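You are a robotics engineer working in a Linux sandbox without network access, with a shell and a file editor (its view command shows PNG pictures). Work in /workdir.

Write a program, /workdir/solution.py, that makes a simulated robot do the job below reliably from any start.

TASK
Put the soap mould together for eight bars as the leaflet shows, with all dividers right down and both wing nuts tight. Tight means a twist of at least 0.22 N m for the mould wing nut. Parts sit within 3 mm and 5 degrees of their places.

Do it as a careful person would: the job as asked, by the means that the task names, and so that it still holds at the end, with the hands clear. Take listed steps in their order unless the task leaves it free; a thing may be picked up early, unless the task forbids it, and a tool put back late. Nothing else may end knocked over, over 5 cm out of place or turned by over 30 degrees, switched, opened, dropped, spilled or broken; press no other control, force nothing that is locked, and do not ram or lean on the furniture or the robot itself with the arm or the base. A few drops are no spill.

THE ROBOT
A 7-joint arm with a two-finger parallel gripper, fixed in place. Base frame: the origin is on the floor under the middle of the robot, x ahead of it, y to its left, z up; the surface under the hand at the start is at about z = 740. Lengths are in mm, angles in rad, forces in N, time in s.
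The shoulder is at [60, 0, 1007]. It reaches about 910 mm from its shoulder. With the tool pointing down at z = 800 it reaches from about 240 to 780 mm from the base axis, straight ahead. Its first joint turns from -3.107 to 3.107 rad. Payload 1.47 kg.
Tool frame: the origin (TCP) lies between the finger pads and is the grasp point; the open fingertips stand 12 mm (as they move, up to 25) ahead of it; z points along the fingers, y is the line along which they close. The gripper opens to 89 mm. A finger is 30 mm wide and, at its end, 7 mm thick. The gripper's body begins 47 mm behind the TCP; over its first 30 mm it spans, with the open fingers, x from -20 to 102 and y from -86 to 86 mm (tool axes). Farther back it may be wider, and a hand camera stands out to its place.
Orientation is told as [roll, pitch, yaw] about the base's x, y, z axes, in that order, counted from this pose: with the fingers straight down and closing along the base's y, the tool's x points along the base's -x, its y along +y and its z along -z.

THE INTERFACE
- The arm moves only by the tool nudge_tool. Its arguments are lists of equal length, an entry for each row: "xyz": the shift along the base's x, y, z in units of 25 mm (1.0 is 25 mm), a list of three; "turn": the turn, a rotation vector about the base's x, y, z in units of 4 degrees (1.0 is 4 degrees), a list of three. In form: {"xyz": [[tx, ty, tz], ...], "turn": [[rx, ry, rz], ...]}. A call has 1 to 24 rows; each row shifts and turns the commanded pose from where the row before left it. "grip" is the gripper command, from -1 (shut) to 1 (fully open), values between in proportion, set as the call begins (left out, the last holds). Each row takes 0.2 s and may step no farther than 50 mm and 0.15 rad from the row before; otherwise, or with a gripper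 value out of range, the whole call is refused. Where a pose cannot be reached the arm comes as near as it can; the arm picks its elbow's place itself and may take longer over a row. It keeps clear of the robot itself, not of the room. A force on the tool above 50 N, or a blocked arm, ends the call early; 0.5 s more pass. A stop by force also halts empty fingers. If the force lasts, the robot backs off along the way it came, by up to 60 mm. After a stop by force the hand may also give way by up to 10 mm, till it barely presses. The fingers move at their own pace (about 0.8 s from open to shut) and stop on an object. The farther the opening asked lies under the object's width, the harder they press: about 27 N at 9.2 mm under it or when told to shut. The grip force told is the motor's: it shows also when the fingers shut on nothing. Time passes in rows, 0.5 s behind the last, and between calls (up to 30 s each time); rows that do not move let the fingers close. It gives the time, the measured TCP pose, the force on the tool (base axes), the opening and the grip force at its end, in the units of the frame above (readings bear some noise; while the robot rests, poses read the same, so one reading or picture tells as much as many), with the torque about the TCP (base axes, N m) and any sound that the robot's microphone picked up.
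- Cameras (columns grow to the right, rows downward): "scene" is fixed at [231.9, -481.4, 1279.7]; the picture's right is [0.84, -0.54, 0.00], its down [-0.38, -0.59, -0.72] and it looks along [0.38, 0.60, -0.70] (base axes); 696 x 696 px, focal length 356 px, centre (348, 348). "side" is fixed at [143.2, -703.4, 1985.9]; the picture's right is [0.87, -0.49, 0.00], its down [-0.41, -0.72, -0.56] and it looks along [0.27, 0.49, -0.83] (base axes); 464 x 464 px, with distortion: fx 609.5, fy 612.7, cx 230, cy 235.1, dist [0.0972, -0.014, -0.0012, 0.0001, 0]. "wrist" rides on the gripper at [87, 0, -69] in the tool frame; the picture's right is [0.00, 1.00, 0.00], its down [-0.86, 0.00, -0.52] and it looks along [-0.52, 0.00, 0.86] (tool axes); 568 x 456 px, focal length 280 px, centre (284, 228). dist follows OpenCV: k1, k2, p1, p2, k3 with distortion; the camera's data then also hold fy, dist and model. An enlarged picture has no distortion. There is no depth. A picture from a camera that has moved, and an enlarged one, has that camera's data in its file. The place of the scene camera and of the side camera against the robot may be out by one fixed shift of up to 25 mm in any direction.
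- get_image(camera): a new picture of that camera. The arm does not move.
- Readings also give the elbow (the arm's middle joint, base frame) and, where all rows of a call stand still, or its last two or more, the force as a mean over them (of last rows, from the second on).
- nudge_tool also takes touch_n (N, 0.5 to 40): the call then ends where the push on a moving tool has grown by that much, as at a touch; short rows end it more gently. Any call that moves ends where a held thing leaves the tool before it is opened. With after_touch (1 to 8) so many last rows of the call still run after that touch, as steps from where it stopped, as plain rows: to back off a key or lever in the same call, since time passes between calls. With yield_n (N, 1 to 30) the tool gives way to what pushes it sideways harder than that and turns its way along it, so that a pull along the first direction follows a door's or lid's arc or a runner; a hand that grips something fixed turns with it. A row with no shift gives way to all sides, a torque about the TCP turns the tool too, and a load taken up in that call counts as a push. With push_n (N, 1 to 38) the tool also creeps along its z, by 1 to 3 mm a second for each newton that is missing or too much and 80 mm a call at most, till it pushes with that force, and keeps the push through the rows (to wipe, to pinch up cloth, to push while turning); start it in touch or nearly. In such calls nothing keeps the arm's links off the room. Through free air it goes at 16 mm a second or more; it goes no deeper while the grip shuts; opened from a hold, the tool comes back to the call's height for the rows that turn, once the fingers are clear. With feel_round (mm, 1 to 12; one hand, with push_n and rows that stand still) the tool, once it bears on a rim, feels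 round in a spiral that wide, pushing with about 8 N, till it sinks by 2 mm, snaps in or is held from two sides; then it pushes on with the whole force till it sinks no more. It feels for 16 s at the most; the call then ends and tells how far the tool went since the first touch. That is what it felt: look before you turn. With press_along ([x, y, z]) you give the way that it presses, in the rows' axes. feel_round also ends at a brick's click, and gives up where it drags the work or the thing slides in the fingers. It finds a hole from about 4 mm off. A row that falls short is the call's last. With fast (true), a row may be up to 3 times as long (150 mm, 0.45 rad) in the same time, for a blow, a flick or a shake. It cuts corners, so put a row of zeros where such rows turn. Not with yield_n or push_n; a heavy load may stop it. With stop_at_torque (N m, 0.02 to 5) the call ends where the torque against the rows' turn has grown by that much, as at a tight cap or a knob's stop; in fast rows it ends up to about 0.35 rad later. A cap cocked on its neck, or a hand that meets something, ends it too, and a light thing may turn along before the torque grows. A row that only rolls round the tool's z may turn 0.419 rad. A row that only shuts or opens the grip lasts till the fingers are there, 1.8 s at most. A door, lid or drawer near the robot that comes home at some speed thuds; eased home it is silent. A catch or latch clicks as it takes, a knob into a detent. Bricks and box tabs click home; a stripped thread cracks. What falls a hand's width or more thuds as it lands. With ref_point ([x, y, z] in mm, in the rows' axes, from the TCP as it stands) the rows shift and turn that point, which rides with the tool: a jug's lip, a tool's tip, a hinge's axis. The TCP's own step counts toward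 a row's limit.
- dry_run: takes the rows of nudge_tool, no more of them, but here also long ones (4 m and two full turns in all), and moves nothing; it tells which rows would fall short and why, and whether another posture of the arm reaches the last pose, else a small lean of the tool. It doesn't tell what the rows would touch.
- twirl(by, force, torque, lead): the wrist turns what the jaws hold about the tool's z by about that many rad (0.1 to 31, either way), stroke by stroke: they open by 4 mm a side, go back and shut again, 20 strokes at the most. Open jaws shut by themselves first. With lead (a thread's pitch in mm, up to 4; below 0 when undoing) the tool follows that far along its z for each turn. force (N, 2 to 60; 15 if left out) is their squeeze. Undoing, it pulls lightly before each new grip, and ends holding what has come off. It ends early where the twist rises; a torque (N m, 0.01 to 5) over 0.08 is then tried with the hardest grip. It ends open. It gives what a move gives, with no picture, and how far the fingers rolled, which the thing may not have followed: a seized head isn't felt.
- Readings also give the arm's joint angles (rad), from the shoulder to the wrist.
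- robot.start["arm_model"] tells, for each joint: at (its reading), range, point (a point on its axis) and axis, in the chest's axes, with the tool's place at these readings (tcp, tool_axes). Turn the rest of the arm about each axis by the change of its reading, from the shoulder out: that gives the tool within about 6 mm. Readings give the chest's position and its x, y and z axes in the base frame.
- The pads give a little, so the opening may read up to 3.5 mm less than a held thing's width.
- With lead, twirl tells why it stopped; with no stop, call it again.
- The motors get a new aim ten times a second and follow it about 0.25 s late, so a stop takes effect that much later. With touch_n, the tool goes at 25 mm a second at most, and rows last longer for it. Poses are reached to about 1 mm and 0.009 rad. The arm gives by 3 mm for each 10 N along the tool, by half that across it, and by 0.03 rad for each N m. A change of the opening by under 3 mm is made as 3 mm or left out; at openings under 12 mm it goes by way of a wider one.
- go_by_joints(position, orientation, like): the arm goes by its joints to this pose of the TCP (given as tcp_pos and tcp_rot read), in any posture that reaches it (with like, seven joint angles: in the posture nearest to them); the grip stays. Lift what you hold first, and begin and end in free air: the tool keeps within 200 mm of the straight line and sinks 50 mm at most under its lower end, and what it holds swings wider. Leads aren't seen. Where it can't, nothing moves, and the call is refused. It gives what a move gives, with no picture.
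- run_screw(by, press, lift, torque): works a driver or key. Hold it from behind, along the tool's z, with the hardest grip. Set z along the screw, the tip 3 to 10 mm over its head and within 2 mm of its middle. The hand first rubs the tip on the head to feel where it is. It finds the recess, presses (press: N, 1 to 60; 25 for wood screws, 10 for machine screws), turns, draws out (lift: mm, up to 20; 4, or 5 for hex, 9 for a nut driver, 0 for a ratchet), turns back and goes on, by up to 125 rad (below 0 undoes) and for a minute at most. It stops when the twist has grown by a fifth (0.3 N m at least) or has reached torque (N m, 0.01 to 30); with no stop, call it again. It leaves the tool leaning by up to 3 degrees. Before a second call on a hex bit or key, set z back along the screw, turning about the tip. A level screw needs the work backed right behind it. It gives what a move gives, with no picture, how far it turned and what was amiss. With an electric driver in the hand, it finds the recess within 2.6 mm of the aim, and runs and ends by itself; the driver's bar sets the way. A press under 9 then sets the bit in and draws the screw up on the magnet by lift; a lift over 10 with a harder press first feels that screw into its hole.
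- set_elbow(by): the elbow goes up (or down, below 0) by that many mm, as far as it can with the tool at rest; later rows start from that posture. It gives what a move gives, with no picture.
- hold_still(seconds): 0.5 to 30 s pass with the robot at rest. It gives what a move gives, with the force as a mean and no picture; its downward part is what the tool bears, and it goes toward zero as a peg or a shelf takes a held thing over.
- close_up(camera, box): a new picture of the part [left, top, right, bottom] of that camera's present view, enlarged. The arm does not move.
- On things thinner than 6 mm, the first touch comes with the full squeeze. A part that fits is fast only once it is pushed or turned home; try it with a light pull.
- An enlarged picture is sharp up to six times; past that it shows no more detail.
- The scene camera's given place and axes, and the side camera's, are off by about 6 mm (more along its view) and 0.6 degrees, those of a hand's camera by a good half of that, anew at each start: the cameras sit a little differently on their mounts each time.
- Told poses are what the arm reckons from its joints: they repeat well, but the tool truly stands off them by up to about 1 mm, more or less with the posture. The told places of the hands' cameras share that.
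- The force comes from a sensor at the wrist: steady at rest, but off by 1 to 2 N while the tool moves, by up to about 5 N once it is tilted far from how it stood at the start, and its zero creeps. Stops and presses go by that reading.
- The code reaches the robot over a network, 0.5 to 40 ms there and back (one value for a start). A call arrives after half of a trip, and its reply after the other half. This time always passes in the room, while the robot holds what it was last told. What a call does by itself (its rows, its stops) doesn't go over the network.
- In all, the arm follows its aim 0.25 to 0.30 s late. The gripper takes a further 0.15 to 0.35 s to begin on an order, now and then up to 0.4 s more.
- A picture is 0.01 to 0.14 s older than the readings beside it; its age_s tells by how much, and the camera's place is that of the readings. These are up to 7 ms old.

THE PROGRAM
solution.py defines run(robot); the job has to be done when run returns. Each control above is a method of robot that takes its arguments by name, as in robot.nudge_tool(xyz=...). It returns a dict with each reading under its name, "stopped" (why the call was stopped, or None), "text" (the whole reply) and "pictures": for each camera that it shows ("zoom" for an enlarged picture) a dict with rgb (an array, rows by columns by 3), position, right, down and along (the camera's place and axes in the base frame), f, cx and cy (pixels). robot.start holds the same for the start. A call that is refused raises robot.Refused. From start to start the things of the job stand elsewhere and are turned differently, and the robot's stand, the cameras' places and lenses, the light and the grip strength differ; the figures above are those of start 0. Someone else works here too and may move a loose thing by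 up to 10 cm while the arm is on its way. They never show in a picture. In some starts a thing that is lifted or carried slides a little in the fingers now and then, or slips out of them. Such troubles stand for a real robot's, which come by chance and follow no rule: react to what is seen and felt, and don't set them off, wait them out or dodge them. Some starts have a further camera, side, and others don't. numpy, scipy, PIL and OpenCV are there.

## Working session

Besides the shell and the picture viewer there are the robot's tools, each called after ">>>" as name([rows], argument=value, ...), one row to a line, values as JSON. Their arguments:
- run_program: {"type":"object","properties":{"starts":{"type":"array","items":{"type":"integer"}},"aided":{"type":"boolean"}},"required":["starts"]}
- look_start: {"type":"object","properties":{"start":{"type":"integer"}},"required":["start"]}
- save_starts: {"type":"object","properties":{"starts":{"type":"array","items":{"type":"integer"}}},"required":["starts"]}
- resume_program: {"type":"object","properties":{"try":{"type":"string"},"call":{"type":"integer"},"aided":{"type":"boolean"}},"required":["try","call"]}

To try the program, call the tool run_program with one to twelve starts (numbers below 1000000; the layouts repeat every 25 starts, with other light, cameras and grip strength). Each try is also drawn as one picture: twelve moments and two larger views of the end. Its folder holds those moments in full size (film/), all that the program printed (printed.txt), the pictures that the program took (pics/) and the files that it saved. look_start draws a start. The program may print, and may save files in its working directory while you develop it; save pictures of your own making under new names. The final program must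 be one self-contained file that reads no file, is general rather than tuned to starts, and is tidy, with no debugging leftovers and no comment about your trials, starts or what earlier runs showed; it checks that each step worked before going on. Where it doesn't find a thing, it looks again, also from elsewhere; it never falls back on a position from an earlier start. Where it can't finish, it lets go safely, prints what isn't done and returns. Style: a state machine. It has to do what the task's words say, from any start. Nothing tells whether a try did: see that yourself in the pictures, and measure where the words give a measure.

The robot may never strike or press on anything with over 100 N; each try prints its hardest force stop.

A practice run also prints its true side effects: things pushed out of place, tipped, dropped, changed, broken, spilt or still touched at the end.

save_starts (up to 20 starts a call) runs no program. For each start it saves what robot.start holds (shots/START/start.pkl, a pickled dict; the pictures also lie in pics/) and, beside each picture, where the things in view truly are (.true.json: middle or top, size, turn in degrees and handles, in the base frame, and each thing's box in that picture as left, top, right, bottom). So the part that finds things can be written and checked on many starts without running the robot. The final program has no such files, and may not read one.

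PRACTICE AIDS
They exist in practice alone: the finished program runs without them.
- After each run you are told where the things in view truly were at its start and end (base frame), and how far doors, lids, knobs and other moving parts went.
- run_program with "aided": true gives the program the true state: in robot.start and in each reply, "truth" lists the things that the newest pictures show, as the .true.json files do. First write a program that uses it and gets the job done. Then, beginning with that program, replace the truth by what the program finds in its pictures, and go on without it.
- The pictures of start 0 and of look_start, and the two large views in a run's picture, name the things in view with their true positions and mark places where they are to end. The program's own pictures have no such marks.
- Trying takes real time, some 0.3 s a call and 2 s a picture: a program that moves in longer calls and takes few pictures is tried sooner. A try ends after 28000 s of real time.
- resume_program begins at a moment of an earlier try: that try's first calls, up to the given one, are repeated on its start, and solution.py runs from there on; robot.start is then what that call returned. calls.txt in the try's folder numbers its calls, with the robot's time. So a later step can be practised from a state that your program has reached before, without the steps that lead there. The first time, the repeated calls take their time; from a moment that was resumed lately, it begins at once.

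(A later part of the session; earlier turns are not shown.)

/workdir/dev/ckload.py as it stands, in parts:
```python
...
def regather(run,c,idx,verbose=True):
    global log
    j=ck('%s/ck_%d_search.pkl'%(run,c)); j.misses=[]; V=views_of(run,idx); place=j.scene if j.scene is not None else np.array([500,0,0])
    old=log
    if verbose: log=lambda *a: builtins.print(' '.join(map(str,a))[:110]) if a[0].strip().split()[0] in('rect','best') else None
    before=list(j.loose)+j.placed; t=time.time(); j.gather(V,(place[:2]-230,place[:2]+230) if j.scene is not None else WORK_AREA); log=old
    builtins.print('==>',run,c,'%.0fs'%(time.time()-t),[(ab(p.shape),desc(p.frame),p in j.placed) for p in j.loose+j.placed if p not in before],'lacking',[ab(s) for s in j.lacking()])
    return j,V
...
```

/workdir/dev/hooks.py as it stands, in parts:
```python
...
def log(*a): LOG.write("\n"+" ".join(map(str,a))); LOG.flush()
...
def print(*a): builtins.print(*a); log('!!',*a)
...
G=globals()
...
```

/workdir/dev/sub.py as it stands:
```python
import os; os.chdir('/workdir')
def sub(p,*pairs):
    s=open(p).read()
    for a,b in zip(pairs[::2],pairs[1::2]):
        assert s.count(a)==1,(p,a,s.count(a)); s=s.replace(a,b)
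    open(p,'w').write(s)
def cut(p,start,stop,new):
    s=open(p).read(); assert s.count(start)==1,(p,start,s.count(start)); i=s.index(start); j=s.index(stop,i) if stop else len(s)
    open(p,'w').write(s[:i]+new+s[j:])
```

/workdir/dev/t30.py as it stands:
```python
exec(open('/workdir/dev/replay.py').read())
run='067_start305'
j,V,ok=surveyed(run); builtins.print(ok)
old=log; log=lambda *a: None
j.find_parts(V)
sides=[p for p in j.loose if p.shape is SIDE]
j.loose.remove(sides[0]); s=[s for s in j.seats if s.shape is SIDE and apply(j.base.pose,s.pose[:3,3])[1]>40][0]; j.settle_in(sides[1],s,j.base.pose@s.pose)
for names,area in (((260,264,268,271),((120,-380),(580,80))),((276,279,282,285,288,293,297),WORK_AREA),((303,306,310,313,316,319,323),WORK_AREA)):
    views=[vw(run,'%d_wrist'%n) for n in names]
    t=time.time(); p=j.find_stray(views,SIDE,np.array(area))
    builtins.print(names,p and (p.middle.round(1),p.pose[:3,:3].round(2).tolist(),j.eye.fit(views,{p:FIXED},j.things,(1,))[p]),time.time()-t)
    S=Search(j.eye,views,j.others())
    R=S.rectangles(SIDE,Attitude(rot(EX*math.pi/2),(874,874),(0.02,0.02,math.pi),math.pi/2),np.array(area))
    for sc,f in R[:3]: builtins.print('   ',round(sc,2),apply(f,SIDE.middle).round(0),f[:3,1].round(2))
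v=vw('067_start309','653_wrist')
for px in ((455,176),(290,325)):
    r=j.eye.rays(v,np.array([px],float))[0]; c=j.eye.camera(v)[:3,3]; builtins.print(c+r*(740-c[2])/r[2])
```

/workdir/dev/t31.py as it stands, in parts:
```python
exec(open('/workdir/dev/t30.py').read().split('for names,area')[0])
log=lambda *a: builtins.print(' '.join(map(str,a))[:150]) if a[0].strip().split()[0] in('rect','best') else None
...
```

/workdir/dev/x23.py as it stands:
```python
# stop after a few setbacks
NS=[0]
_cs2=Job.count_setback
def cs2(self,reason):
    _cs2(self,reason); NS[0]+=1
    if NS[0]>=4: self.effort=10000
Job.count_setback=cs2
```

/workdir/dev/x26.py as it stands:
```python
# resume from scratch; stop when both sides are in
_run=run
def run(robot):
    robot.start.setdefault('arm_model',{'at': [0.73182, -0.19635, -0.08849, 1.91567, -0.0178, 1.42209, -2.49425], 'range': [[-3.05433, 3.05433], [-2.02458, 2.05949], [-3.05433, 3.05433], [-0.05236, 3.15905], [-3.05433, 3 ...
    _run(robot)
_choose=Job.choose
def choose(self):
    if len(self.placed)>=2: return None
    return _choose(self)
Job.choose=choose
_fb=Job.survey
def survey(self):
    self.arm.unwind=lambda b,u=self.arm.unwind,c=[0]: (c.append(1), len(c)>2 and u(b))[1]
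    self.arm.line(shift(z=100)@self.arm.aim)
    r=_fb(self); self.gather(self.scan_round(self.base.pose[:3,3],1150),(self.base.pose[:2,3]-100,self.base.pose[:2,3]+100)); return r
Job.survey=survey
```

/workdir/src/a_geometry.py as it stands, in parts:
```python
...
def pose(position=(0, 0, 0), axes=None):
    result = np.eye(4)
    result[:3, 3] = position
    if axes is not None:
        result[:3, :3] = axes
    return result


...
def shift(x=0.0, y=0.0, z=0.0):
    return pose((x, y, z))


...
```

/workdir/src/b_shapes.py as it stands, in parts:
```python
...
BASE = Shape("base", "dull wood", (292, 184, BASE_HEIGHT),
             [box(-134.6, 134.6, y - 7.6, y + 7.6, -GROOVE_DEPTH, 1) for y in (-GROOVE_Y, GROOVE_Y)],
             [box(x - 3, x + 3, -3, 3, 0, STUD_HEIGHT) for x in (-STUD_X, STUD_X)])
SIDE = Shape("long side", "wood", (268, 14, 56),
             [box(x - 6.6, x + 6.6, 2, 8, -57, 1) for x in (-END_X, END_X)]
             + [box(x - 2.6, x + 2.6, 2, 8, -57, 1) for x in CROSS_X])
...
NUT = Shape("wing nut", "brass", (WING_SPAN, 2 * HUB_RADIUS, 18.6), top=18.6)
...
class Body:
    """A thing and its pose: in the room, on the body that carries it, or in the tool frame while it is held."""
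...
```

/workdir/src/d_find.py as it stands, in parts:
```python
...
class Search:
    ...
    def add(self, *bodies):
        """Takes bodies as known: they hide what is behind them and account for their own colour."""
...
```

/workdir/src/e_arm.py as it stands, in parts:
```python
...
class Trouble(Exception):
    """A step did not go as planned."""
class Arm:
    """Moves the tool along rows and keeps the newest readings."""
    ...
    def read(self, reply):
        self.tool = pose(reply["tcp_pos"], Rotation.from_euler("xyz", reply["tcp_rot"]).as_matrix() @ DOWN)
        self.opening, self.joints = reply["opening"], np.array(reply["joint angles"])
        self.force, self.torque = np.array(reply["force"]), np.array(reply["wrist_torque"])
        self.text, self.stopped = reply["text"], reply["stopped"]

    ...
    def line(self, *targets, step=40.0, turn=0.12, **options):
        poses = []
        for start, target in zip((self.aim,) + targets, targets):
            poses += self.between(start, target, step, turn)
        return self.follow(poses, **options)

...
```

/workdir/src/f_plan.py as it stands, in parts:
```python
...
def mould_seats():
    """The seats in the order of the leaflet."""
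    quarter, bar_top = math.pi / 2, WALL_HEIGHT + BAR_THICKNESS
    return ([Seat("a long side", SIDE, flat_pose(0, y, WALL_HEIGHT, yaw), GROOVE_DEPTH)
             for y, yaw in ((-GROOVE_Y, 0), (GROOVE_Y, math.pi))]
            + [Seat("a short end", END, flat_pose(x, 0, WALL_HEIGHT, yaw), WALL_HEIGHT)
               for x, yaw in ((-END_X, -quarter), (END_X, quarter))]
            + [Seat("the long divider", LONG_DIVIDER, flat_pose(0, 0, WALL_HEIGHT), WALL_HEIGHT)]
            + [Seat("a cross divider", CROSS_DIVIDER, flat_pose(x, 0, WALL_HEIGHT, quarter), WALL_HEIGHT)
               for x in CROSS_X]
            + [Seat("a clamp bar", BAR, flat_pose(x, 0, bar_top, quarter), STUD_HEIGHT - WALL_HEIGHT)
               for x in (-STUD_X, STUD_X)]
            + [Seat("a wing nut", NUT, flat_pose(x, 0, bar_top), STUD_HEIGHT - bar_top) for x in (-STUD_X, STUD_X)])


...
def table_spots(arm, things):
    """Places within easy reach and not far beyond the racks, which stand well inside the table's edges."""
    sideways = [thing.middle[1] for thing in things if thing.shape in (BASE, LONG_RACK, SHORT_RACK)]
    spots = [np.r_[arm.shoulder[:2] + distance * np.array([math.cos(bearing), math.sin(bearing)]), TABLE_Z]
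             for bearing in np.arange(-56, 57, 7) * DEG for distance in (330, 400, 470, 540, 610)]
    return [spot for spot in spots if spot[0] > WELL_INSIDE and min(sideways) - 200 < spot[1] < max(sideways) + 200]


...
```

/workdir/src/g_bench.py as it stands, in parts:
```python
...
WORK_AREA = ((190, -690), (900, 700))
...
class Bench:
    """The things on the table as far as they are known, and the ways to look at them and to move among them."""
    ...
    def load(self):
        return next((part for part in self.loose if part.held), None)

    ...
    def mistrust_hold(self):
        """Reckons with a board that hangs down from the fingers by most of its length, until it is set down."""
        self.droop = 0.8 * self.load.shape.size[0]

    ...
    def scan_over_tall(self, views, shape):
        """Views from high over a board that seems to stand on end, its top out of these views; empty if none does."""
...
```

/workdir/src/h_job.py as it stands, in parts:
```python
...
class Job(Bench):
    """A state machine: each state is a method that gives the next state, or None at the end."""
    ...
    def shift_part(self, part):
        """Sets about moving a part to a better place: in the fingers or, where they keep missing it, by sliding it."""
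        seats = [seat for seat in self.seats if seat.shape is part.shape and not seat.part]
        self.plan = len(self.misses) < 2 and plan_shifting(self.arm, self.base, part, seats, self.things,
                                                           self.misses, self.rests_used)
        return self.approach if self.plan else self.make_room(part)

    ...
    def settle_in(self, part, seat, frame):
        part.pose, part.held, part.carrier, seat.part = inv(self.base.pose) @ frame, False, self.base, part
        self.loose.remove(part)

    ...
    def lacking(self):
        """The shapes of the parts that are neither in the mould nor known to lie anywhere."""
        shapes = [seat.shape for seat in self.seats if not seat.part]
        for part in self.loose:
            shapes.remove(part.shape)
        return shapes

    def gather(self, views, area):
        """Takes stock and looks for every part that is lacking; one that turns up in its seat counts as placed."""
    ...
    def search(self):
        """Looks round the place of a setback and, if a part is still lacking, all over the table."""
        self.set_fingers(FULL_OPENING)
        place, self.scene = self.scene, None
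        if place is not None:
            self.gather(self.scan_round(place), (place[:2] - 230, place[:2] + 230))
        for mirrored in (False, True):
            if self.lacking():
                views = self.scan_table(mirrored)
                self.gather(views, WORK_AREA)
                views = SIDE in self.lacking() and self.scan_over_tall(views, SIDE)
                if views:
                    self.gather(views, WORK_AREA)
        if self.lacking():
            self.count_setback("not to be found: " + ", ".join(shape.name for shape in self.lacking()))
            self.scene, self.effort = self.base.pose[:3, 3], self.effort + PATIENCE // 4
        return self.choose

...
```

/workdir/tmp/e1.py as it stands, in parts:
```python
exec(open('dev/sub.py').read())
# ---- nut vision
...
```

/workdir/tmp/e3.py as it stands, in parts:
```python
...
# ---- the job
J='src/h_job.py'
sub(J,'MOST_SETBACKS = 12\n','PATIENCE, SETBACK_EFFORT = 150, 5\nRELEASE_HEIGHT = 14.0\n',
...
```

>>> resume_program(try="067_start305", call=232)

```text
start 305: the program ran to its end; ended at 551 s after 152 calls; force stops 0; side effects: none; picture: runs/069_start305/film.png
truly, at the start (base frame, mm): soap mould base middle [602.0, 12.0, 786.0], turned -5.0 degrees; long mould side middle [435.0, 448.0, 768.0], turned -120.0 degrees; long mould side middle [379.0, 68.0, 768.0], turned -105.0 degrees; short mould end middle [535.0, -187.0, 771.0], turned -180.0 degrees; short mould end middle [535.0, -363.0, 771.0], turned 0.0 degrees; long divider middle [535.0, 332.0, 771.0], turned -90.0 degrees; cross divider middle [535.0, -231.0, 771.0], turned 0.0 degrees; cross divider middle [535.0, -275.0, 771.0], turned 0.0 degrees; cross divider middle [535.0, -319.0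, 771.0], turned 0.0 degrees; teal clamp bar middle [767.0, 226.0, 750.0], turned 74.0 degrees; teal clamp bar middle [845.0, -190.0, 750.0], turned 20.0 degrees; mould wing nut middle [345.0, -333.0, 748.0], turned 177.0 degrees; mould wing nut middle [398.0, -301.0, 748.0], turned 9.0 degrees
truly, at the end (base frame, mm): soap mould base middle [602.0, 12.0, 786.0], turned -5.0 degrees; long mould side middle [300.0, -128.0, 874.0], turned 153.0 degrees; long mould side middle [609.0, 78.0, 783.0], turned 175.0 degrees; short mould end middle [535.0, -187.0, 771.0], turned -180.0 degrees; short mould end middle [535.0, -363.0, 771.0], turned 0.0 degrees; long divider middle [535.0, 332.0, 771.0], turned -90.0 degrees; cross divider middle [535.0, -231.0, 771.0], turned 0.0 degrees; cross divider middle [535.0, -275.0, 771.0], turned 0.0 degrees; cross divider middle [535.0, -319.0, 771.0], turned 0.0 degrees; teal clamp bar middle [767.0, 226.0, 750.0], turned 74.0 degrees; teal clamp bar middle [845.0, -190.0, 750.0], turned 20.0 degrees; mould wing nut middle [345.0, -333.0, 748.0], turned 177.0 degrees; mould wing nut middle [398.0, -301.0, 748.0], turned 9.0 degrees
<locals>.<lambda>'
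Setback: Can't get local object 'survey.<locals>.<lambda>'
Setback: Can't get local object 'survey.<locals>.<lambda>'
Setback: Can't get local object 'survey.<locals>.<lambda>'
Setback: Can't get local object 'survey.<locals>.<lambda>'
Setback: Can't get local object 'survey.<locals>.<lambda>'
Setback: Can't get local object 'survey.<locals>.<lambda>'
Setback: Can't get local object 'survey.<locals>.<lambda>'
Setback: Can't get local object 'survey.<locals>.<lambda>'
Setback: Can't get local object 'survey.<locals>.<lambda>'
Setback: Can't get local object 'survey.<locals>.<lambda>'
Setback: Can't get local object 'survey.<locals>.<lambda>'
Setback: Can't get local object 'survey.<locals>.<lambda>'
Setback: Can't get local object 'survey.<locals>.<lambda>'
Setback: Can't get local object 'survey.<locals>.<lambda>'
Setback: Can't get local object 'survey.<locals>.<lambda>'
Setback: Can't get local object 'survey.<locals>.<lambda>'
Setback: Can't get local object 'survey.<locals>.<lambda>'
Setback: Can't get local object 'survey.<locals>.<lambda>'
Setback: Can't get local object 'survey.<locals>.<lambda>'
Setback: Can't get local object 'survey.<locals>.<lambda>'
Setback: Can't get local object 'survey.<locals>.<lambda>'
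Setback: Can't get local object 'survey.<locals>.<lambda>'
Setback: Can't get local object 'survey.<locals>.<lambda>'
Setback: Can't get local object 'survey.<locals>.<lambda>'
Setback: Can't get local object 'survey.<locals>.<lambda>'
Setback: Can't get local object 'survey.<locals>.<lambda>'
Setback: Can't get local object 'survey.<locals>.<lambda>'
Setback: Can't get local object 'survey.<locals>.<lambda>'
Setback: Can't get local object 'survey.<locals>.<lambda>'
Setback: Can't get local object 'survey.<locals>.<lambda>'
Setback: Can't get local object 'survey.<locals>.<lambda>'
Setback: Can't get local object 'survey.<locals>.<lambda>'
Setback: Can't get local object 'survey.<locals>.<lambda>'
Setback: Can't get local object 'survey.<locals>.<lambda>'
Setback: Can't get local object 'survey.<locals>.<lambda>'
Setback: Can't get local object 'survey.<locals>.<lambda>'
Setback: Can't get local object 'survey.<locals>.<lambda>'
Setback: Can't get local object 'survey.<locals>.<lambda>'
Setback: Can't get local object 'survey.<locals>.<lambda>'
Not done: a long side, a long side, a short end, a short end, the long divider, a cross divider, a cross divider, a cross divider, a clamp bar, a clamp bar, a wing nut, a wing nut
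```

```bash
cd /workdir; python3 - <<'E'
s=open('dev/x26.py').read()
s=s.replace("    self.arm.unwind=lambda b,u=self.arm.unwind,c=[0]: (c.append(1), len(c)>2 and u(b))[1]\n","")
s+='''
_un=Arm.unwind; UN=[]
def unwind(self,b):
    UN.append(1); return len(UN)>1 and _un(self,b)
Arm.unwind=unwind
'''
open('dev/x26.py','w').write(s)
E
./mk dev/x26.py
```

```text
(no output)
```

>>> resume_program(try="067_start305", call=232)

```text
start 305: the program ran to its end; ended at 3733 s after 2429 calls; force stops 0; side effects: none; picture: runs/070_start305/film.png
truly, at the start (base frame, mm): soap mould base middle [602.0, 12.0, 786.0], turned -5.0 degrees; long mould side middle [435.0, 448.0, 768.0], turned -120.0 degrees; long mould side middle [379.0, 68.0, 768.0], turned -105.0 degrees; short mould end middle [535.0, -187.0, 771.0], turned -180.0 degrees; short mould end middle [535.0, -363.0, 771.0], turned 0.0 degrees; long divider middle [535.0, 332.0, 771.0], turned -90.0 degrees; cross divider middle [535.0, -231.0, 771.0], turned 0.0 degrees; cross divider middle [535.0, -275.0, 771.0], turned 0.0 degrees; cross divider middle [535.0, -319.0, 771.0], turned 0.0 degrees; teal clamp bar middle [767.0, 226.0, 750.0], turned 74.0 degrees; teal clamp bar middle [845.0, -190.0, 750.0], turned 20.0 degrees; mould wing nut middle [345.0, -333.0, 748.0], turned 177.0 degrees; mould wing nut middle [398.0, -301.0, 748.0], turned 9.0 degrees
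truly, at the end (base frame, mm): soap mould base middle [602.0, 12.0, 786.0], turned -5.0 degrees; long mould side middle [300.0, -128.0, 874.0], turned 153.0 degrees; long mould side middle [609.0, 78.0, 783.0], turned 175.0 degrees; short mould end middle [535.0, -187.0, 771.0], turned -180.0 degrees; short mould end middle [535.0, -363.0, 771.0], turned 0.0 degrees; long divider middle [535.0, 332.0, 771.0], turned -90.0 degrees; cross divider middle [535.0, -231.0, 771.0], turned 0.0 degrees; cross divider middle [535.0, -275.0, 771.0], turned 0.0 degrees; cross divider middle [535.0, -319.0, 771.0], turned 0.0 degrees; teal clamp bar middle [767.0, 226.0, 750.0], turned 74.0 degrees; teal clamp bar middle [845.0, -190.0, 750.0], turned 20.0 degrees; mould wing nut middle [345.0, -333.0, 748.0], turned 177.0 degrees; mould wing nut middle [398.0, -301.0, 748.0], turned 9.0 degrees; soap mould leaflet middle [939.0, 108.0, 873.0], turned -84.0 degrees
ase do not agree
Setback: the pictures of the base do not agree
Setback: the pictures of the base do not agree
Setback: the pictures of the base do not agree
Setback: the pictures of the base do not agree
Setback: the pictures of the base do not agree
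Setback: the pictures of the base do not agree
Setback: the pictures of the base do not agree
Setback: the pictures of the base do not agree
Setback: the pictures of the base do not agree
Setback: the pictures of the base do not agree
Setback: the pictures of the base do not agree
Setback: the pictures of the base do not agree
Setback: the pictures of the base do not agree
Setback: the pictures of the base do not agree
Setback: the pictures of the base do not agree
Setback: the pictures of the base do not agree
Setback: the pictures of the base do not agree
Setback: the pictures of the base do not agree
Setback: the pictures of the base do not agree
Setback: the pictures of the base do not agree
Setback: the pictures of the base do not agree
Setback: the pictures of the base do not agree
Setback: the pictures of the base do not agree
Setback: the pictures of the base do not agree
Setback: the pictures of the base do not agree
Setback: the pictures of the base do not agree
Setback: the pictures of the base do not agree
Setback: the pictures of the base do not agree
Setback: the pictures of the base do not agree
Setback: the pictures of the base do not agree
Setback: the pictures of the base do not agree
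Setback: the pictures of the base do not agree
Setback: the pictures of the base do not agree
Setback: the pictures of the base do not agree
Setback: the pictures of the base do not agree
Setback: the pictures of the base do not agree
Setback: the pictures of the base do not agree
Setback: the pictures of the base do not agree
Setback: the pictures of the base do not agree
Setback: the pictures of the base do not agree
Setback: the pictures of the base do not agree
Setback: the pictures of the base do not agree
Setback: the pictures of the base do not agree
Setback: the pictures of the base do not agree
Setback: the pictures of the base do not agree
Setback: the pictures of the base do not agree
Setback: the pictures of the base do not agree
Setback: the pictures of the base do not agree
Setback: the pictures of the base do not agree
Not done: a long side, a long side, a short end, a short end, the long divider, a cross divider, a cross divider, a cross divider, a clamp bar, a clamp bar, a wing nut, a wing nut
```

```bash
cd /workdir; grep -m6 "fit v" runs/070_start305/log.txt | cut -c1-170; cat > dev/t32.py <<'E'
exec(open('/workdir/dev/t30.py').read().split('for names,area')[0])
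st=dict(mount=j.eye.mount.tolist(),base=j.base.pose.tolist(),fix=[([k for k in('LEAFLET','LONG_RACK','SHORT_RACK') if G[k] is f.shape][0],f.pose.tolist()) for f in j.fixtures[1:]],
 loose=[([k for k in('SIDE','END','BAR','NUT','LONG_DIVIDER','CROSS_DIVIDER') if G[k] is p.shape][0],p.pose.tolist()) for p in j.loose],seat=j.seats.index(s))
s0=pickle.load(open('shots/305/start.pkl','rb')); am={k:np.asarray(v).tolist() for k,v in s0['arm_model'].items()}
open('dev/x27.py','w').write('''
ST=%r
_run=run
def run(robot):
    robot.start.setdefault('arm_model',%r); robot.start.setdefault('chest position',%r)
    _run(robot)
_choose=Job.choose
def choose(self):
    if len(self.placed)>=2 or CALLS[0]>260: return None
    return _choose(self)
Job.choose=choose
def survey(self):
    self.eye.mount=np.array(ST['mount']); self.base=Body(BASE,np.array(ST['base']))
    self.fixtures+=[Body(G[k],np.array(p)) for k,p in ST['fix']]
    self.loose=[Body(G[k],np.array(p)) for k,p in ST['loose']]+[Body(SIDE,np.eye(4))]
    s=self.seats[ST['seat']]; self.settle_in(self.loose[-1],s,self.base.pose@s.pose)
    self.arm.line(shift(z=70)@self.arm.aim)
    return self.choose
Job.survey=survey
'''%(st,am,list(map(float,s0['chest position']))))
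builtins.print([k for k,_ in st['fix']],[k for k,_ in st['loose']],st['seat'])
E
python3 dev/t32.py; sed 's/>=4/>=3/' dev/x23.py > dev/x28.py; ./mk dev/x27.py dev/x28.py
```

```text
  fit v[0, 1, 2, 3, 4, 5, 6] B 2145/2919 e446 d[ 0.83  0.79  2.25 -0.38  0.19  0.16]
  fit v[0, 1, 2, 3, 4, 5, 6, 7, 8] B 3014/4208 e656 d[ 0.09  0.69 -0.01 -0.02 -0.01 -0.02]
  fit v[0, 1, 2, 3, 4, 5, 6, 7, 8] B 3011/4209 e659 d[-0.    0.03 -0.01 -0.01 -0.01  0.  ]
  fit v[10, 11, 12, 13, 14, 15, 16] B 2164/2938 e459 d[ 0.34  1.86  0.14 -0.12 -0.05  0.04]
  fit v[10, 11, 12, 13, 14, 15, 16, 17, 18] B 3036/4250 e664 d[ 0.01 -0.09  0.01 -0.01 -0.01 -0.03]
  fit v[10, 11, 12, 13, 14, 15, 16, 17, 18] B 3044/4257 e664 d[-0.01  0.03  0.01 -0.01 -0.01  0.  ]
True
['LEAFLET', 'LONG_RACK', 'SHORT_RACK'] ['BAR', 'BAR', 'END', 'END', 'LONG_DIVIDER', 'CROSS_DIVIDER', 'CROSS_DIVIDER', 'CROSS_DIVIDER', 'NUT', 'NUT'] 1
```

>>> resume_program(try="067_start305", call=232)

```text
start 305: the program ran to its end; ended at 600 s after 116 calls; force stops 0; side effects: none; picture: runs/071_start305/film.png
truly, at the start (base frame, mm): soap mould base middle [602.0, 12.0, 786.0], turned -5.0 degrees; long mould side middle [435.0, 448.0, 768.0], turned -120.0 degrees; long mould side middle [379.0, 68.0, 768.0], turned -105.0 degrees; short mould end middle [535.0, -187.0, 771.0], turned -180.0 degrees; short mould end middle [535.0, -363.0, 771.0], turned 0.0 degrees; long divider middle [535.0, 332.0, 771.0], turned -90.0 degrees; cross divider middle [535.0, -231.0, 771.0], turned 0.0 degrees; cross divider middle [535.0, -275.0, 771.0], turned 0.0 degrees; cross divider middle [535.0, -319.0, 771.0], turned 0.0 degrees; teal clamp bar middle [767.0, 226.0, 750.0], turned 74.0 degrees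; teal clamp bar middle [845.0, -190.0, 750.0], turned 20.0 degrees; mould wing nut middle [345.0, -333.0, 748.0], turned 177.0 degrees; mould wing nut middle [398.0, -301.0, 748.0], turned 9.0 degrees
truly, at the end (base frame, mm): soap mould base middle [602.0, 12.0, 786.0], turned -5.0 degrees; long mould side middle [596.0, -55.0, 783.0], turned 174.0 degrees; long mould side middle [609.0, 78.0, 783.0], turned 175.0 degrees; short mould end middle [535.0, -187.0, 771.0], turned -180.0 degrees; short mould end middle [535.0, -363.0, 771.0], turned 0.0 degrees; long divider middle [535.0, 332.0, 771.0], turned -90.0 degrees; cross divider middle [535.0, -231.0, 771.0], turned 0.0 degrees; cross divider middle [535.0, -275.0, 771.0], turned 0.0 degrees; cross divider middle [535.0, -319.0, 771.0], turned 0.0 degrees; teal clamp bar middle [767.0, 226.0, 750.0], turned 74.0 degrees; teal clamp bar middle [845.0, -190.0, 750.0], turned 20.0 degrees; mould wing nut middle [345.0, -333.0, 748.0], turned 177.0 degrees; mould wing nut middle [398.0, -301.0, 748.0], turned 9.0 degrees; soap mould leaflet middle [939.0, 108.0, 873.0], turned -84.0 degrees
```

```bash
cd /workdir; grep -v "^ #" runs/071_start305/log.txt | cut -c1-170 | tail -60; ls runs/071_start305/pics | tail -12
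```

```text
  rect LS 0.20 [580.21 -10.80 789.93 | 88.85 -1.15 -6.87]
  rect LS 0.28 [295.09 -161.11 866.83 | 57.78 -59.61 34.22]
  best v[7, 8, 9, 10] LS 89/655 e10 [295.71 -158.35 865.33 | -62.29 59.38 -149.37] d[ -0.25  -1.12  -2.99  -2.29  -2.22 178.88]
  rect LS 0.23 [588.75 67.50 830.00 | 1.15 0.76 174.84]
  rect LS 0.55 [739.96 126.03 876.51 | 3.64 40.10 32.33]
  best v[7, 8, 9, 10] LS 4/53 e4 [740.78 125.17 876.57 | -4.00 -40.20 -146.78] d[   0.14   -1.15    0.27   -0.23   -0.34 -179.34]
  best v[7, 8, 9, 10] LS 9/58 e9 [731.22 120.41 883.38 | 6.27 40.50 30.55] d[-0.27  0.82 -0.25  0.71 -0.11 -0.48]
  best v[7, 8, 9, 10] LS 3/56 e3 [716.03 120.67 821.20 | 171.76 -41.15 -149.84] d[  -0.07   -0.01  -55.86    0.01 -179.94    1.09]
  rect LS 0.68 [325.65 -140.29 874.09 | 83.54 88.85 54.38]
  best v[7, 8, 9, 10] LS 75/77 e75 [325.74 -139.89 873.02 | -80.62 -89.27 -127.15] d[  1.08   0.38  -0.12   0.05   2.17 179.57]
  best v[7, 8, 9, 10] LS 55/78 e55 [280.39 -118.98 877.04 | 157.39 87.62 -49.40] d[ 7.35  0.63  0.12  2.71  1.01 -0.15]
  best v[7, 8, 9, 10] LS 23/69 e23 [278.00 -115.63 871.56 | 152.00 -89.18 -146.92] d[   1.98   -1.39   -0.65    0.6     4.57 -179.14]
  rect LS 0.70 [291.88 -179.35 877.64 | -102.03 68.64 -130.11]
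  best v[7, 8, 9, 10] LS 64/80 e64 [293.24 -179.98 877.43 | 100.93 -68.73 51.01] d[   0.05    0.13    1.51    0.65    0.09 -180.01]
  best v[7, 8, 9, 10] LS 63/78 e63 [252.03 -124.85 877.03 | -52.78 -79.00 23.43] d[  1.76  -0.15 -55.64  -0.03 179.55  -0.48]
  best v[7, 8, 9, 10] LS 74/431 e65 [246.75 -166.94 883.38 | -89.49 -64.22 61.70] d[ -0.75  -0.36 -55.28  -0.32 179.68  -3.82]
  best v[7, 8, 9, 10] LS 75/77 e75 [325.58 -139.97 872.98 | -83.19 -89.35 -124.55] d[-0.04  0.15 -0.1   0.04 -0.04 -0.07]
  best v[7, 8, 9, 10] LS 75/77 e75 [325.58 -139.97 872.98 | -83.19 -89.35 -124.55] d[0. 0. 0. 0. 0. 0.]
  best v[7, 8, 9, 10] LS 75/77 e75 [324.20 -142.51 872.85 | 82.00 -89.51 69.81] d[-0.1   2.89 -0.04 -0.44 -0.01 -1.13]
  best v[7, 8, 9, 10] LS 74/77 e74 [327.07 -137.45 873.21 | -85.31 -88.21 -121.92] d[ 0.41 -5.81  0.14  0.96  0.07  2.27]
  best v[7, 8, 9, 10] LS 15/81 e15 [319.85 -147.76 872.98 | -95.56 -89.22 -131.70] d[  0.16  12.48  -1.7  -20.03   0.23  -1.01]
  best v[7, 8, 9, 10] LS 11/78 e11 [328.79 -130.81 873.12 | -61.20 -89.19 -126.66] d[ -0.12 -18.07  -6.38  39.39  -0.06   0.05]
== choose #41
== approach #41 LS c6.7 [401.21 505.81 796.00 | 0.00 0.00 -169.00]
  best v[11] LS 0/0 e0 [325.58 -139.97 872.98 | -83.19 -89.35 -124.55] d[0. 0. 0. 0. 0. 0.]
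== take #45
== put_down #49
  fit v[12] LS* 0/0 e0 d[0. 0. 0. 0. 0. 0.]
  fit v[13] LS* 0/0 e0 d[0. 0. 0. 0. 0. 0.]
  fit v[14] LS* 90/99 e18 d[ 0.45 -0.02 -0.53 -0.   -0.27 -0.08]
  fit v[15] LS* 94/99 e18 d[ 0.32  0.04 -0.47  0.   -0.31 -0.15]
  fit v[16] LS* 95/99 e18 d[ 0.35  0.03 -0.51  0.   -0.24 -0.16]
  fit v[17] LS* 99/99 e21 d[ 0.4   0.03 -0.65  0.   -0.07 -0.17]
== inspect #67
  best v[18, 19] LS 383/383 e80 [401.46 506.31 795.18 | 0.34 -0.06 -168.75] d[-0.34 -0.44 -0.82  0.34 -0.06  0.25]
  best v[18, 19] LS 383/383 e80 [401.46 506.31 795.18 | 0.34 -0.06 -168.75] d[0. 0. 0. 0. 0. 0.]
  best v[18, 19] LS 383/383 e80 [401.45 506.31 795.26 | -1.94 -0.05 -168.75] d[ 0.01  0.    0.08 -2.28  0.01  0.01]
  best v[18, 19] LS 382/382 e79 [401.46 506.31 795.08 | 2.68 -0.05 -168.76] d[-0.01  0.01 -0.18  4.62 -0.   -0.01]
  best v[18, 19] LS 380/383 e77 [401.40 506.27 795.51 | -6.47 -0.01 -168.72] d[ 0.07  0.04  0.43 -9.15  0.04  0.04]
  best v[18, 19] LS 378/382 e76 [401.44 506.29 794.76 | 7.52 -0.03 -168.79] d[-0.05  0.07 -0.74 13.99 -0.02 -0.07]
== choose #77
== approach #77 LS c0.0 seat
  best v[20] LS 179/179 e33 [400.50 505.63 795.28 | 0.34 0.16 -168.72] d[1.07 0.48 0.1  0.   0.22 0.03]
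== take #83
== carry #87
  fit v[21] LS* 98/101 e18 d[-0.16  0.04 -0.41  0.    0.22  0.  ]
  fit v[22] LS* 101/101 e18 d[-0.2   0.08 -0.6   0.    0.23 -0.03]
  fit v[23] LS* 70/101 e15 d[-0.08  0.1  -0.39  0.    0.22  0.  ]
  fit v[24] LS* 82/101 e18 d[ 0.11  0.1  -0.14  0.   -0.04 -0.03]
  fit v[25] B 89/89 e19 d[ 0.03  0.12 -0.21  0.    0.03  0.01]
  fit v[25] B 89/89 e19 d[ 0.18  0.04  0.   -0.    0.01  0.  ]; LS 163/163 e30 d[ 0.21  0.06  0.01  0.1  -0.01  0.  ]
== touch_off #97
  fit v[26] B 50/50 e1 d[ 0.02 -0.03 -0.15  0.   -0.01 -0.09]
  fit v[26] B 50/50 e1 d[ 0.07  0.01  0.01  0.   -0.01 -0.01]; LS 22/22 e6 d[0.06 0.04 0.   0.   0.   0.01]
== enter #104
== sink #110
== choose #116
a long side [0.00 -0.00 0.00 | 0.00 0.00 0.00]
a long side [-0.14 0.51 0.03 | 0.24 -0.01 -0.05]
cpu 39.687892784 MB 310
364_wrist.json
364_wrist.png
366_wrist.json
366_wrist.png
368_wrist.json
368_wrist.png
370_wrist.json
370_wrist.png
372_wrist.json
372_wrist.png
380_wrist.json
380_wrist.png
```

View /workdir/runs/071_start305/film.png

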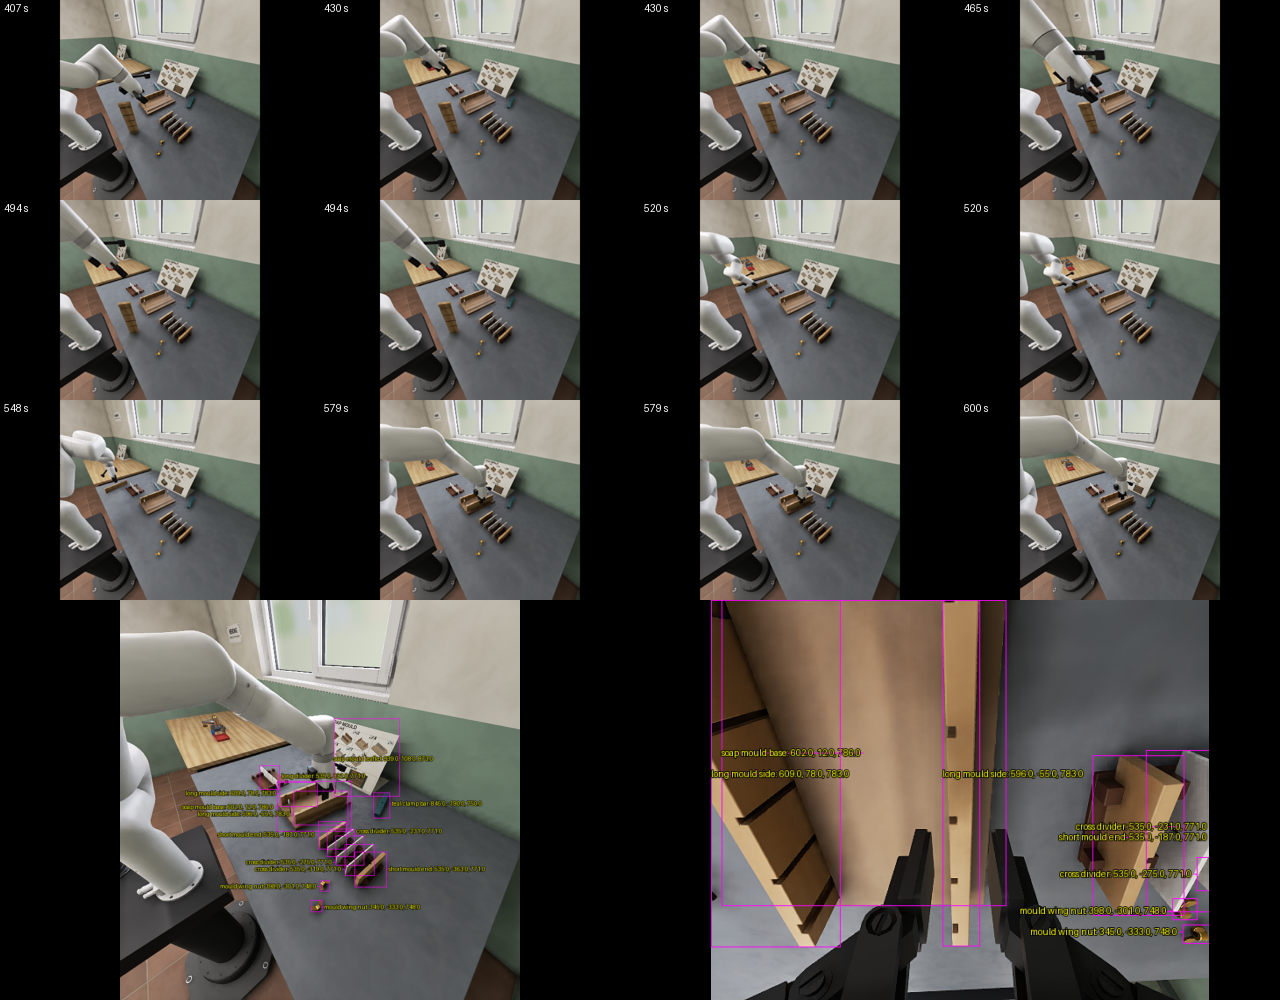

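```bash
cd /workdir; python3 - <<'E'
exec(open('dev/sub.py').read())
sub('src/h_job.py','''                views = SIDE in self.lacking() and self.scan_over_tall(views, SIDE)
                if views:
                    self.gather(views, WORK_AREA)
''','''                higher = SIDE in self.lacking() and self.scan_over_tall(views, SIDE)
                if higher:
                    self.gather(views + higher, WORK_AREA)
''')
E
cat > dev/t33.py <<'E'
exec(open('/workdir/dev/ckload.py').read())
c=[int(f.split('ck_')[1].split('_')[0]) for f in glob.glob('/workdir/runs/071_start305/ck_*_search.pkl')][0]
regather('071_start305',c,range(11),False)
E
python3 dev/t33.py
cat > dev/x29.py <<'E'

# staged: both nuts are stood up first; then a side is laid flat and slides are faked on its shifting moves
_choose=Job.choose; STG=dict(n=0,flat=0,nuts=None)
_rests=rests
def rests(arm,shape,things):
    r=list(_rests(arm,shape,things))
    return [x for x in r if abs(x[1][-1][2,1])>.9] if STG['flat']==1 else r
def choose(self):
    if len(self.placed)>=2 or CALLS[0]>420: return None
    if STG['nuts'] is None: STG['nuts']=[p for p in self.loose if p.shape is NUT]
    if STG['nuts']:
        self.nut,self.seat=STG['nuts'].pop(),self.seats[-1]
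        if self.nut in self.loose: return self.study_nut
    if not STG['flat']:
        STG['flat']=1; s=self.shift_part([p for p in self.loose if p.shape is SIDE][0]); STG['flat']=2; return s
    STG['flat']=3
    return _choose(self)
Job.choose=choose
def carry_nut(self): return self.put_nut_down
Job.carry_nut=carry_nut
_wl=Bench.watch_load; FAKED=set()
def watch_load(self):
    _wl(self); key=self.plan.grasp.width>30
    if STG['flat']==3 and not self.plan.seat and key not in FAKED:
        FAKED.add(key); log('FAKE SLIDE'); self.mistrust_hold(); raise Trouble("faked slide")
Bench.watch_load=watch_load
E
sed 's/>=4/>=10/' dev/x23.py > dev/x28.py; ./mk dev/x29.py dev/x28.py
```

```text
==> 071_start305 1 26s [('LS', '[323.91 -142.24 872.92 | 97.81 -89.48 54.41]', False)] lacking []
```

>>> run_program(starts=[5,9], aided=true)

```text
start 5: the program ran to its end; ended at 558 s after 326 calls; force stops 0; side effects: none; picture: runs/072_start5/film.png
truly, at the start (base frame, mm): soap mould base middle [602.0, 12.0, 786.0], turned -5.0 degrees; long mould side middle [435.0, 448.0, 768.0], turned -120.0 degrees; long mould side middle [379.0, 68.0, 768.0], turned -105.0 degrees; short mould end middle [535.0, -187.0, 771.0], turned -180.0 degrees; short mould end middle [535.0, -363.0, 771.0], turned 0.0 degrees; long divider middle [535.0, 332.0, 771.0], turned -90.0 degrees; cross divider middle [535.0, -231.0, 771.0], turned 0.0 degrees; cross divider middle [535.0, -275.0, 771.0], turned 0.0 degrees; cross divider middle [535.0, -319.0, 771.0], turned 0.0 degrees; teal clamp bar middle [767.0, 226.0, 750.0], turned 74.0 degrees; teal clamp bar middle [845.0, -190.0, 750.0], turned 20.0 degrees; mould wing nut middle [345.0, -333.0, 748.0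], turned 177.0 degrees; mould wing nut middle [398.0, -301.0, 748.0], turned 9.0 degrees
truly, at the end (base frame, mm): soap mould base middle [602.0, 12.0, 786.0], turned -5.0 degrees; long mould side middle [608.0, 79.0, 783.0], turned 175.0 degrees; long mould side middle [596.0, -55.0, 783.0], turned -5.0 degrees; short mould end middle [535.0, -187.0, 771.0], turned -180.0 degrees; short mould end middle [535.0, -363.0, 771.0], turned 0.0 degrees; long divider middle [535.0, 332.0, 771.0], turned -90.0 degrees; cross divider middle [535.0, -231.0, 771.0], turned 0.0 degrees; cross divider middle [535.0, -275.0, 771.0], turned 0.0 degrees; cross divider middle [535.0, -319.0, 771.0], turned 0.0 degrees; teal clamp bar middle [767.0, 226.0, 750.0], turned 74.0 degrees; teal clamp bar middle [845.0, -190.0, 750.0], turned 20.0 degrees; mould wing nut middle [360.0, -449.0, 749.0], turned 139.0 degrees; mould wing nut middle [355.0, -270.0, 749.0], turned 140.0 degrees; soap mould leaflet middle [939.0, 108.0, 873.0], turned -84.0 degrees
Setback: a long side has no room round it for the fingers
Setback: a long side is not where it was
Setback: the fingers met something beside the long side
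Setback: faked slide
Setback: the long side has to be gripped anew
Setback: a long side is not where it was

start 9: the program ran to its end; ended at 328 s after 188 calls; force stops 0; side effects: none; picture: runs/072_start9/film.png
truly, at the start (base frame, mm): soap mould base middle [446.0, 84.0, 786.0], turned 4.0 degrees; long mould side middle [435.0, 406.0, 768.0], turned -90.0 degrees; long mould side middle [585.0, 382.0, 774.0], turned 90.0 degrees; short mould end middle [535.0, -137.0, 771.0], turned -180.0 degrees; short mould end middle [535.0, -313.0, 771.0], turned 0.0 degrees; long divider middle [535.0, 382.0, 771.0], turned -90.0 degrees; cross divider middle [535.0, -181.0, 771.0], turned 0.0 degrees; cross divider middle [535.0, -225.0, 771.0], turned 0.0 degrees; cross divider middle [535.0, -269.0, 771.0], turned 0.0 degrees; teal clamp bar middle [673.0, 317.0, 750.0], turned -86.0 degrees; teal clamp bar middle [825.0, -237.0, 750.0], turned -151.0 degrees; mould wing nut middle [311.0, -374.0, 748.0], turned -107.0 degrees; mould wing nut middle [345.0, -254.0, 748.0], turned -106.0 degrees
truly, at the end (base frame, mm): soap mould base middle [446.0, 84.0, 786.0], turned 4.0 degrees; long mould side middle [440.0, 150.0, 783.0], turned -176.0 degrees; long mould side middle [450.0, 17.0, 783.0], turned 4.0 degrees; short mould end middle [535.0, -137.0, 771.0], turned -180.0 degrees; short mould end middle [535.0, -313.0, 771.0], turned 0.0 degrees; long divider middle [535.0, 382.0, 771.0], turned -90.0 degrees; cross divider middle [535.0, -181.0, 771.0], turned 0.0 degrees; cross divider middle [535.0, -225.0, 771.0], turned 0.0 degrees; cross divider middle [535.0, -269.0, 771.0], turned 0.0 degrees; teal clamp bar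 middle [673.0, 317.0, 750.0], turned -86.0 degrees; teal clamp bar middle [825.0, -237.0, 750.0], turned -151.0 degrees; mould wing nut middle [262.0, -368.0, 749.0], turned -96.0 degrees; mould wing nut middle [414.0, -409.0, 749.0], turned 146.0 degrees; soap mould leaflet middle [881.0, 82.0, 873.0], turned -74.0 degrees
Setback: a wing nut is not where it was
Setback: a long side has no room round it for the fingers
Setback: a long side is not where it was
```

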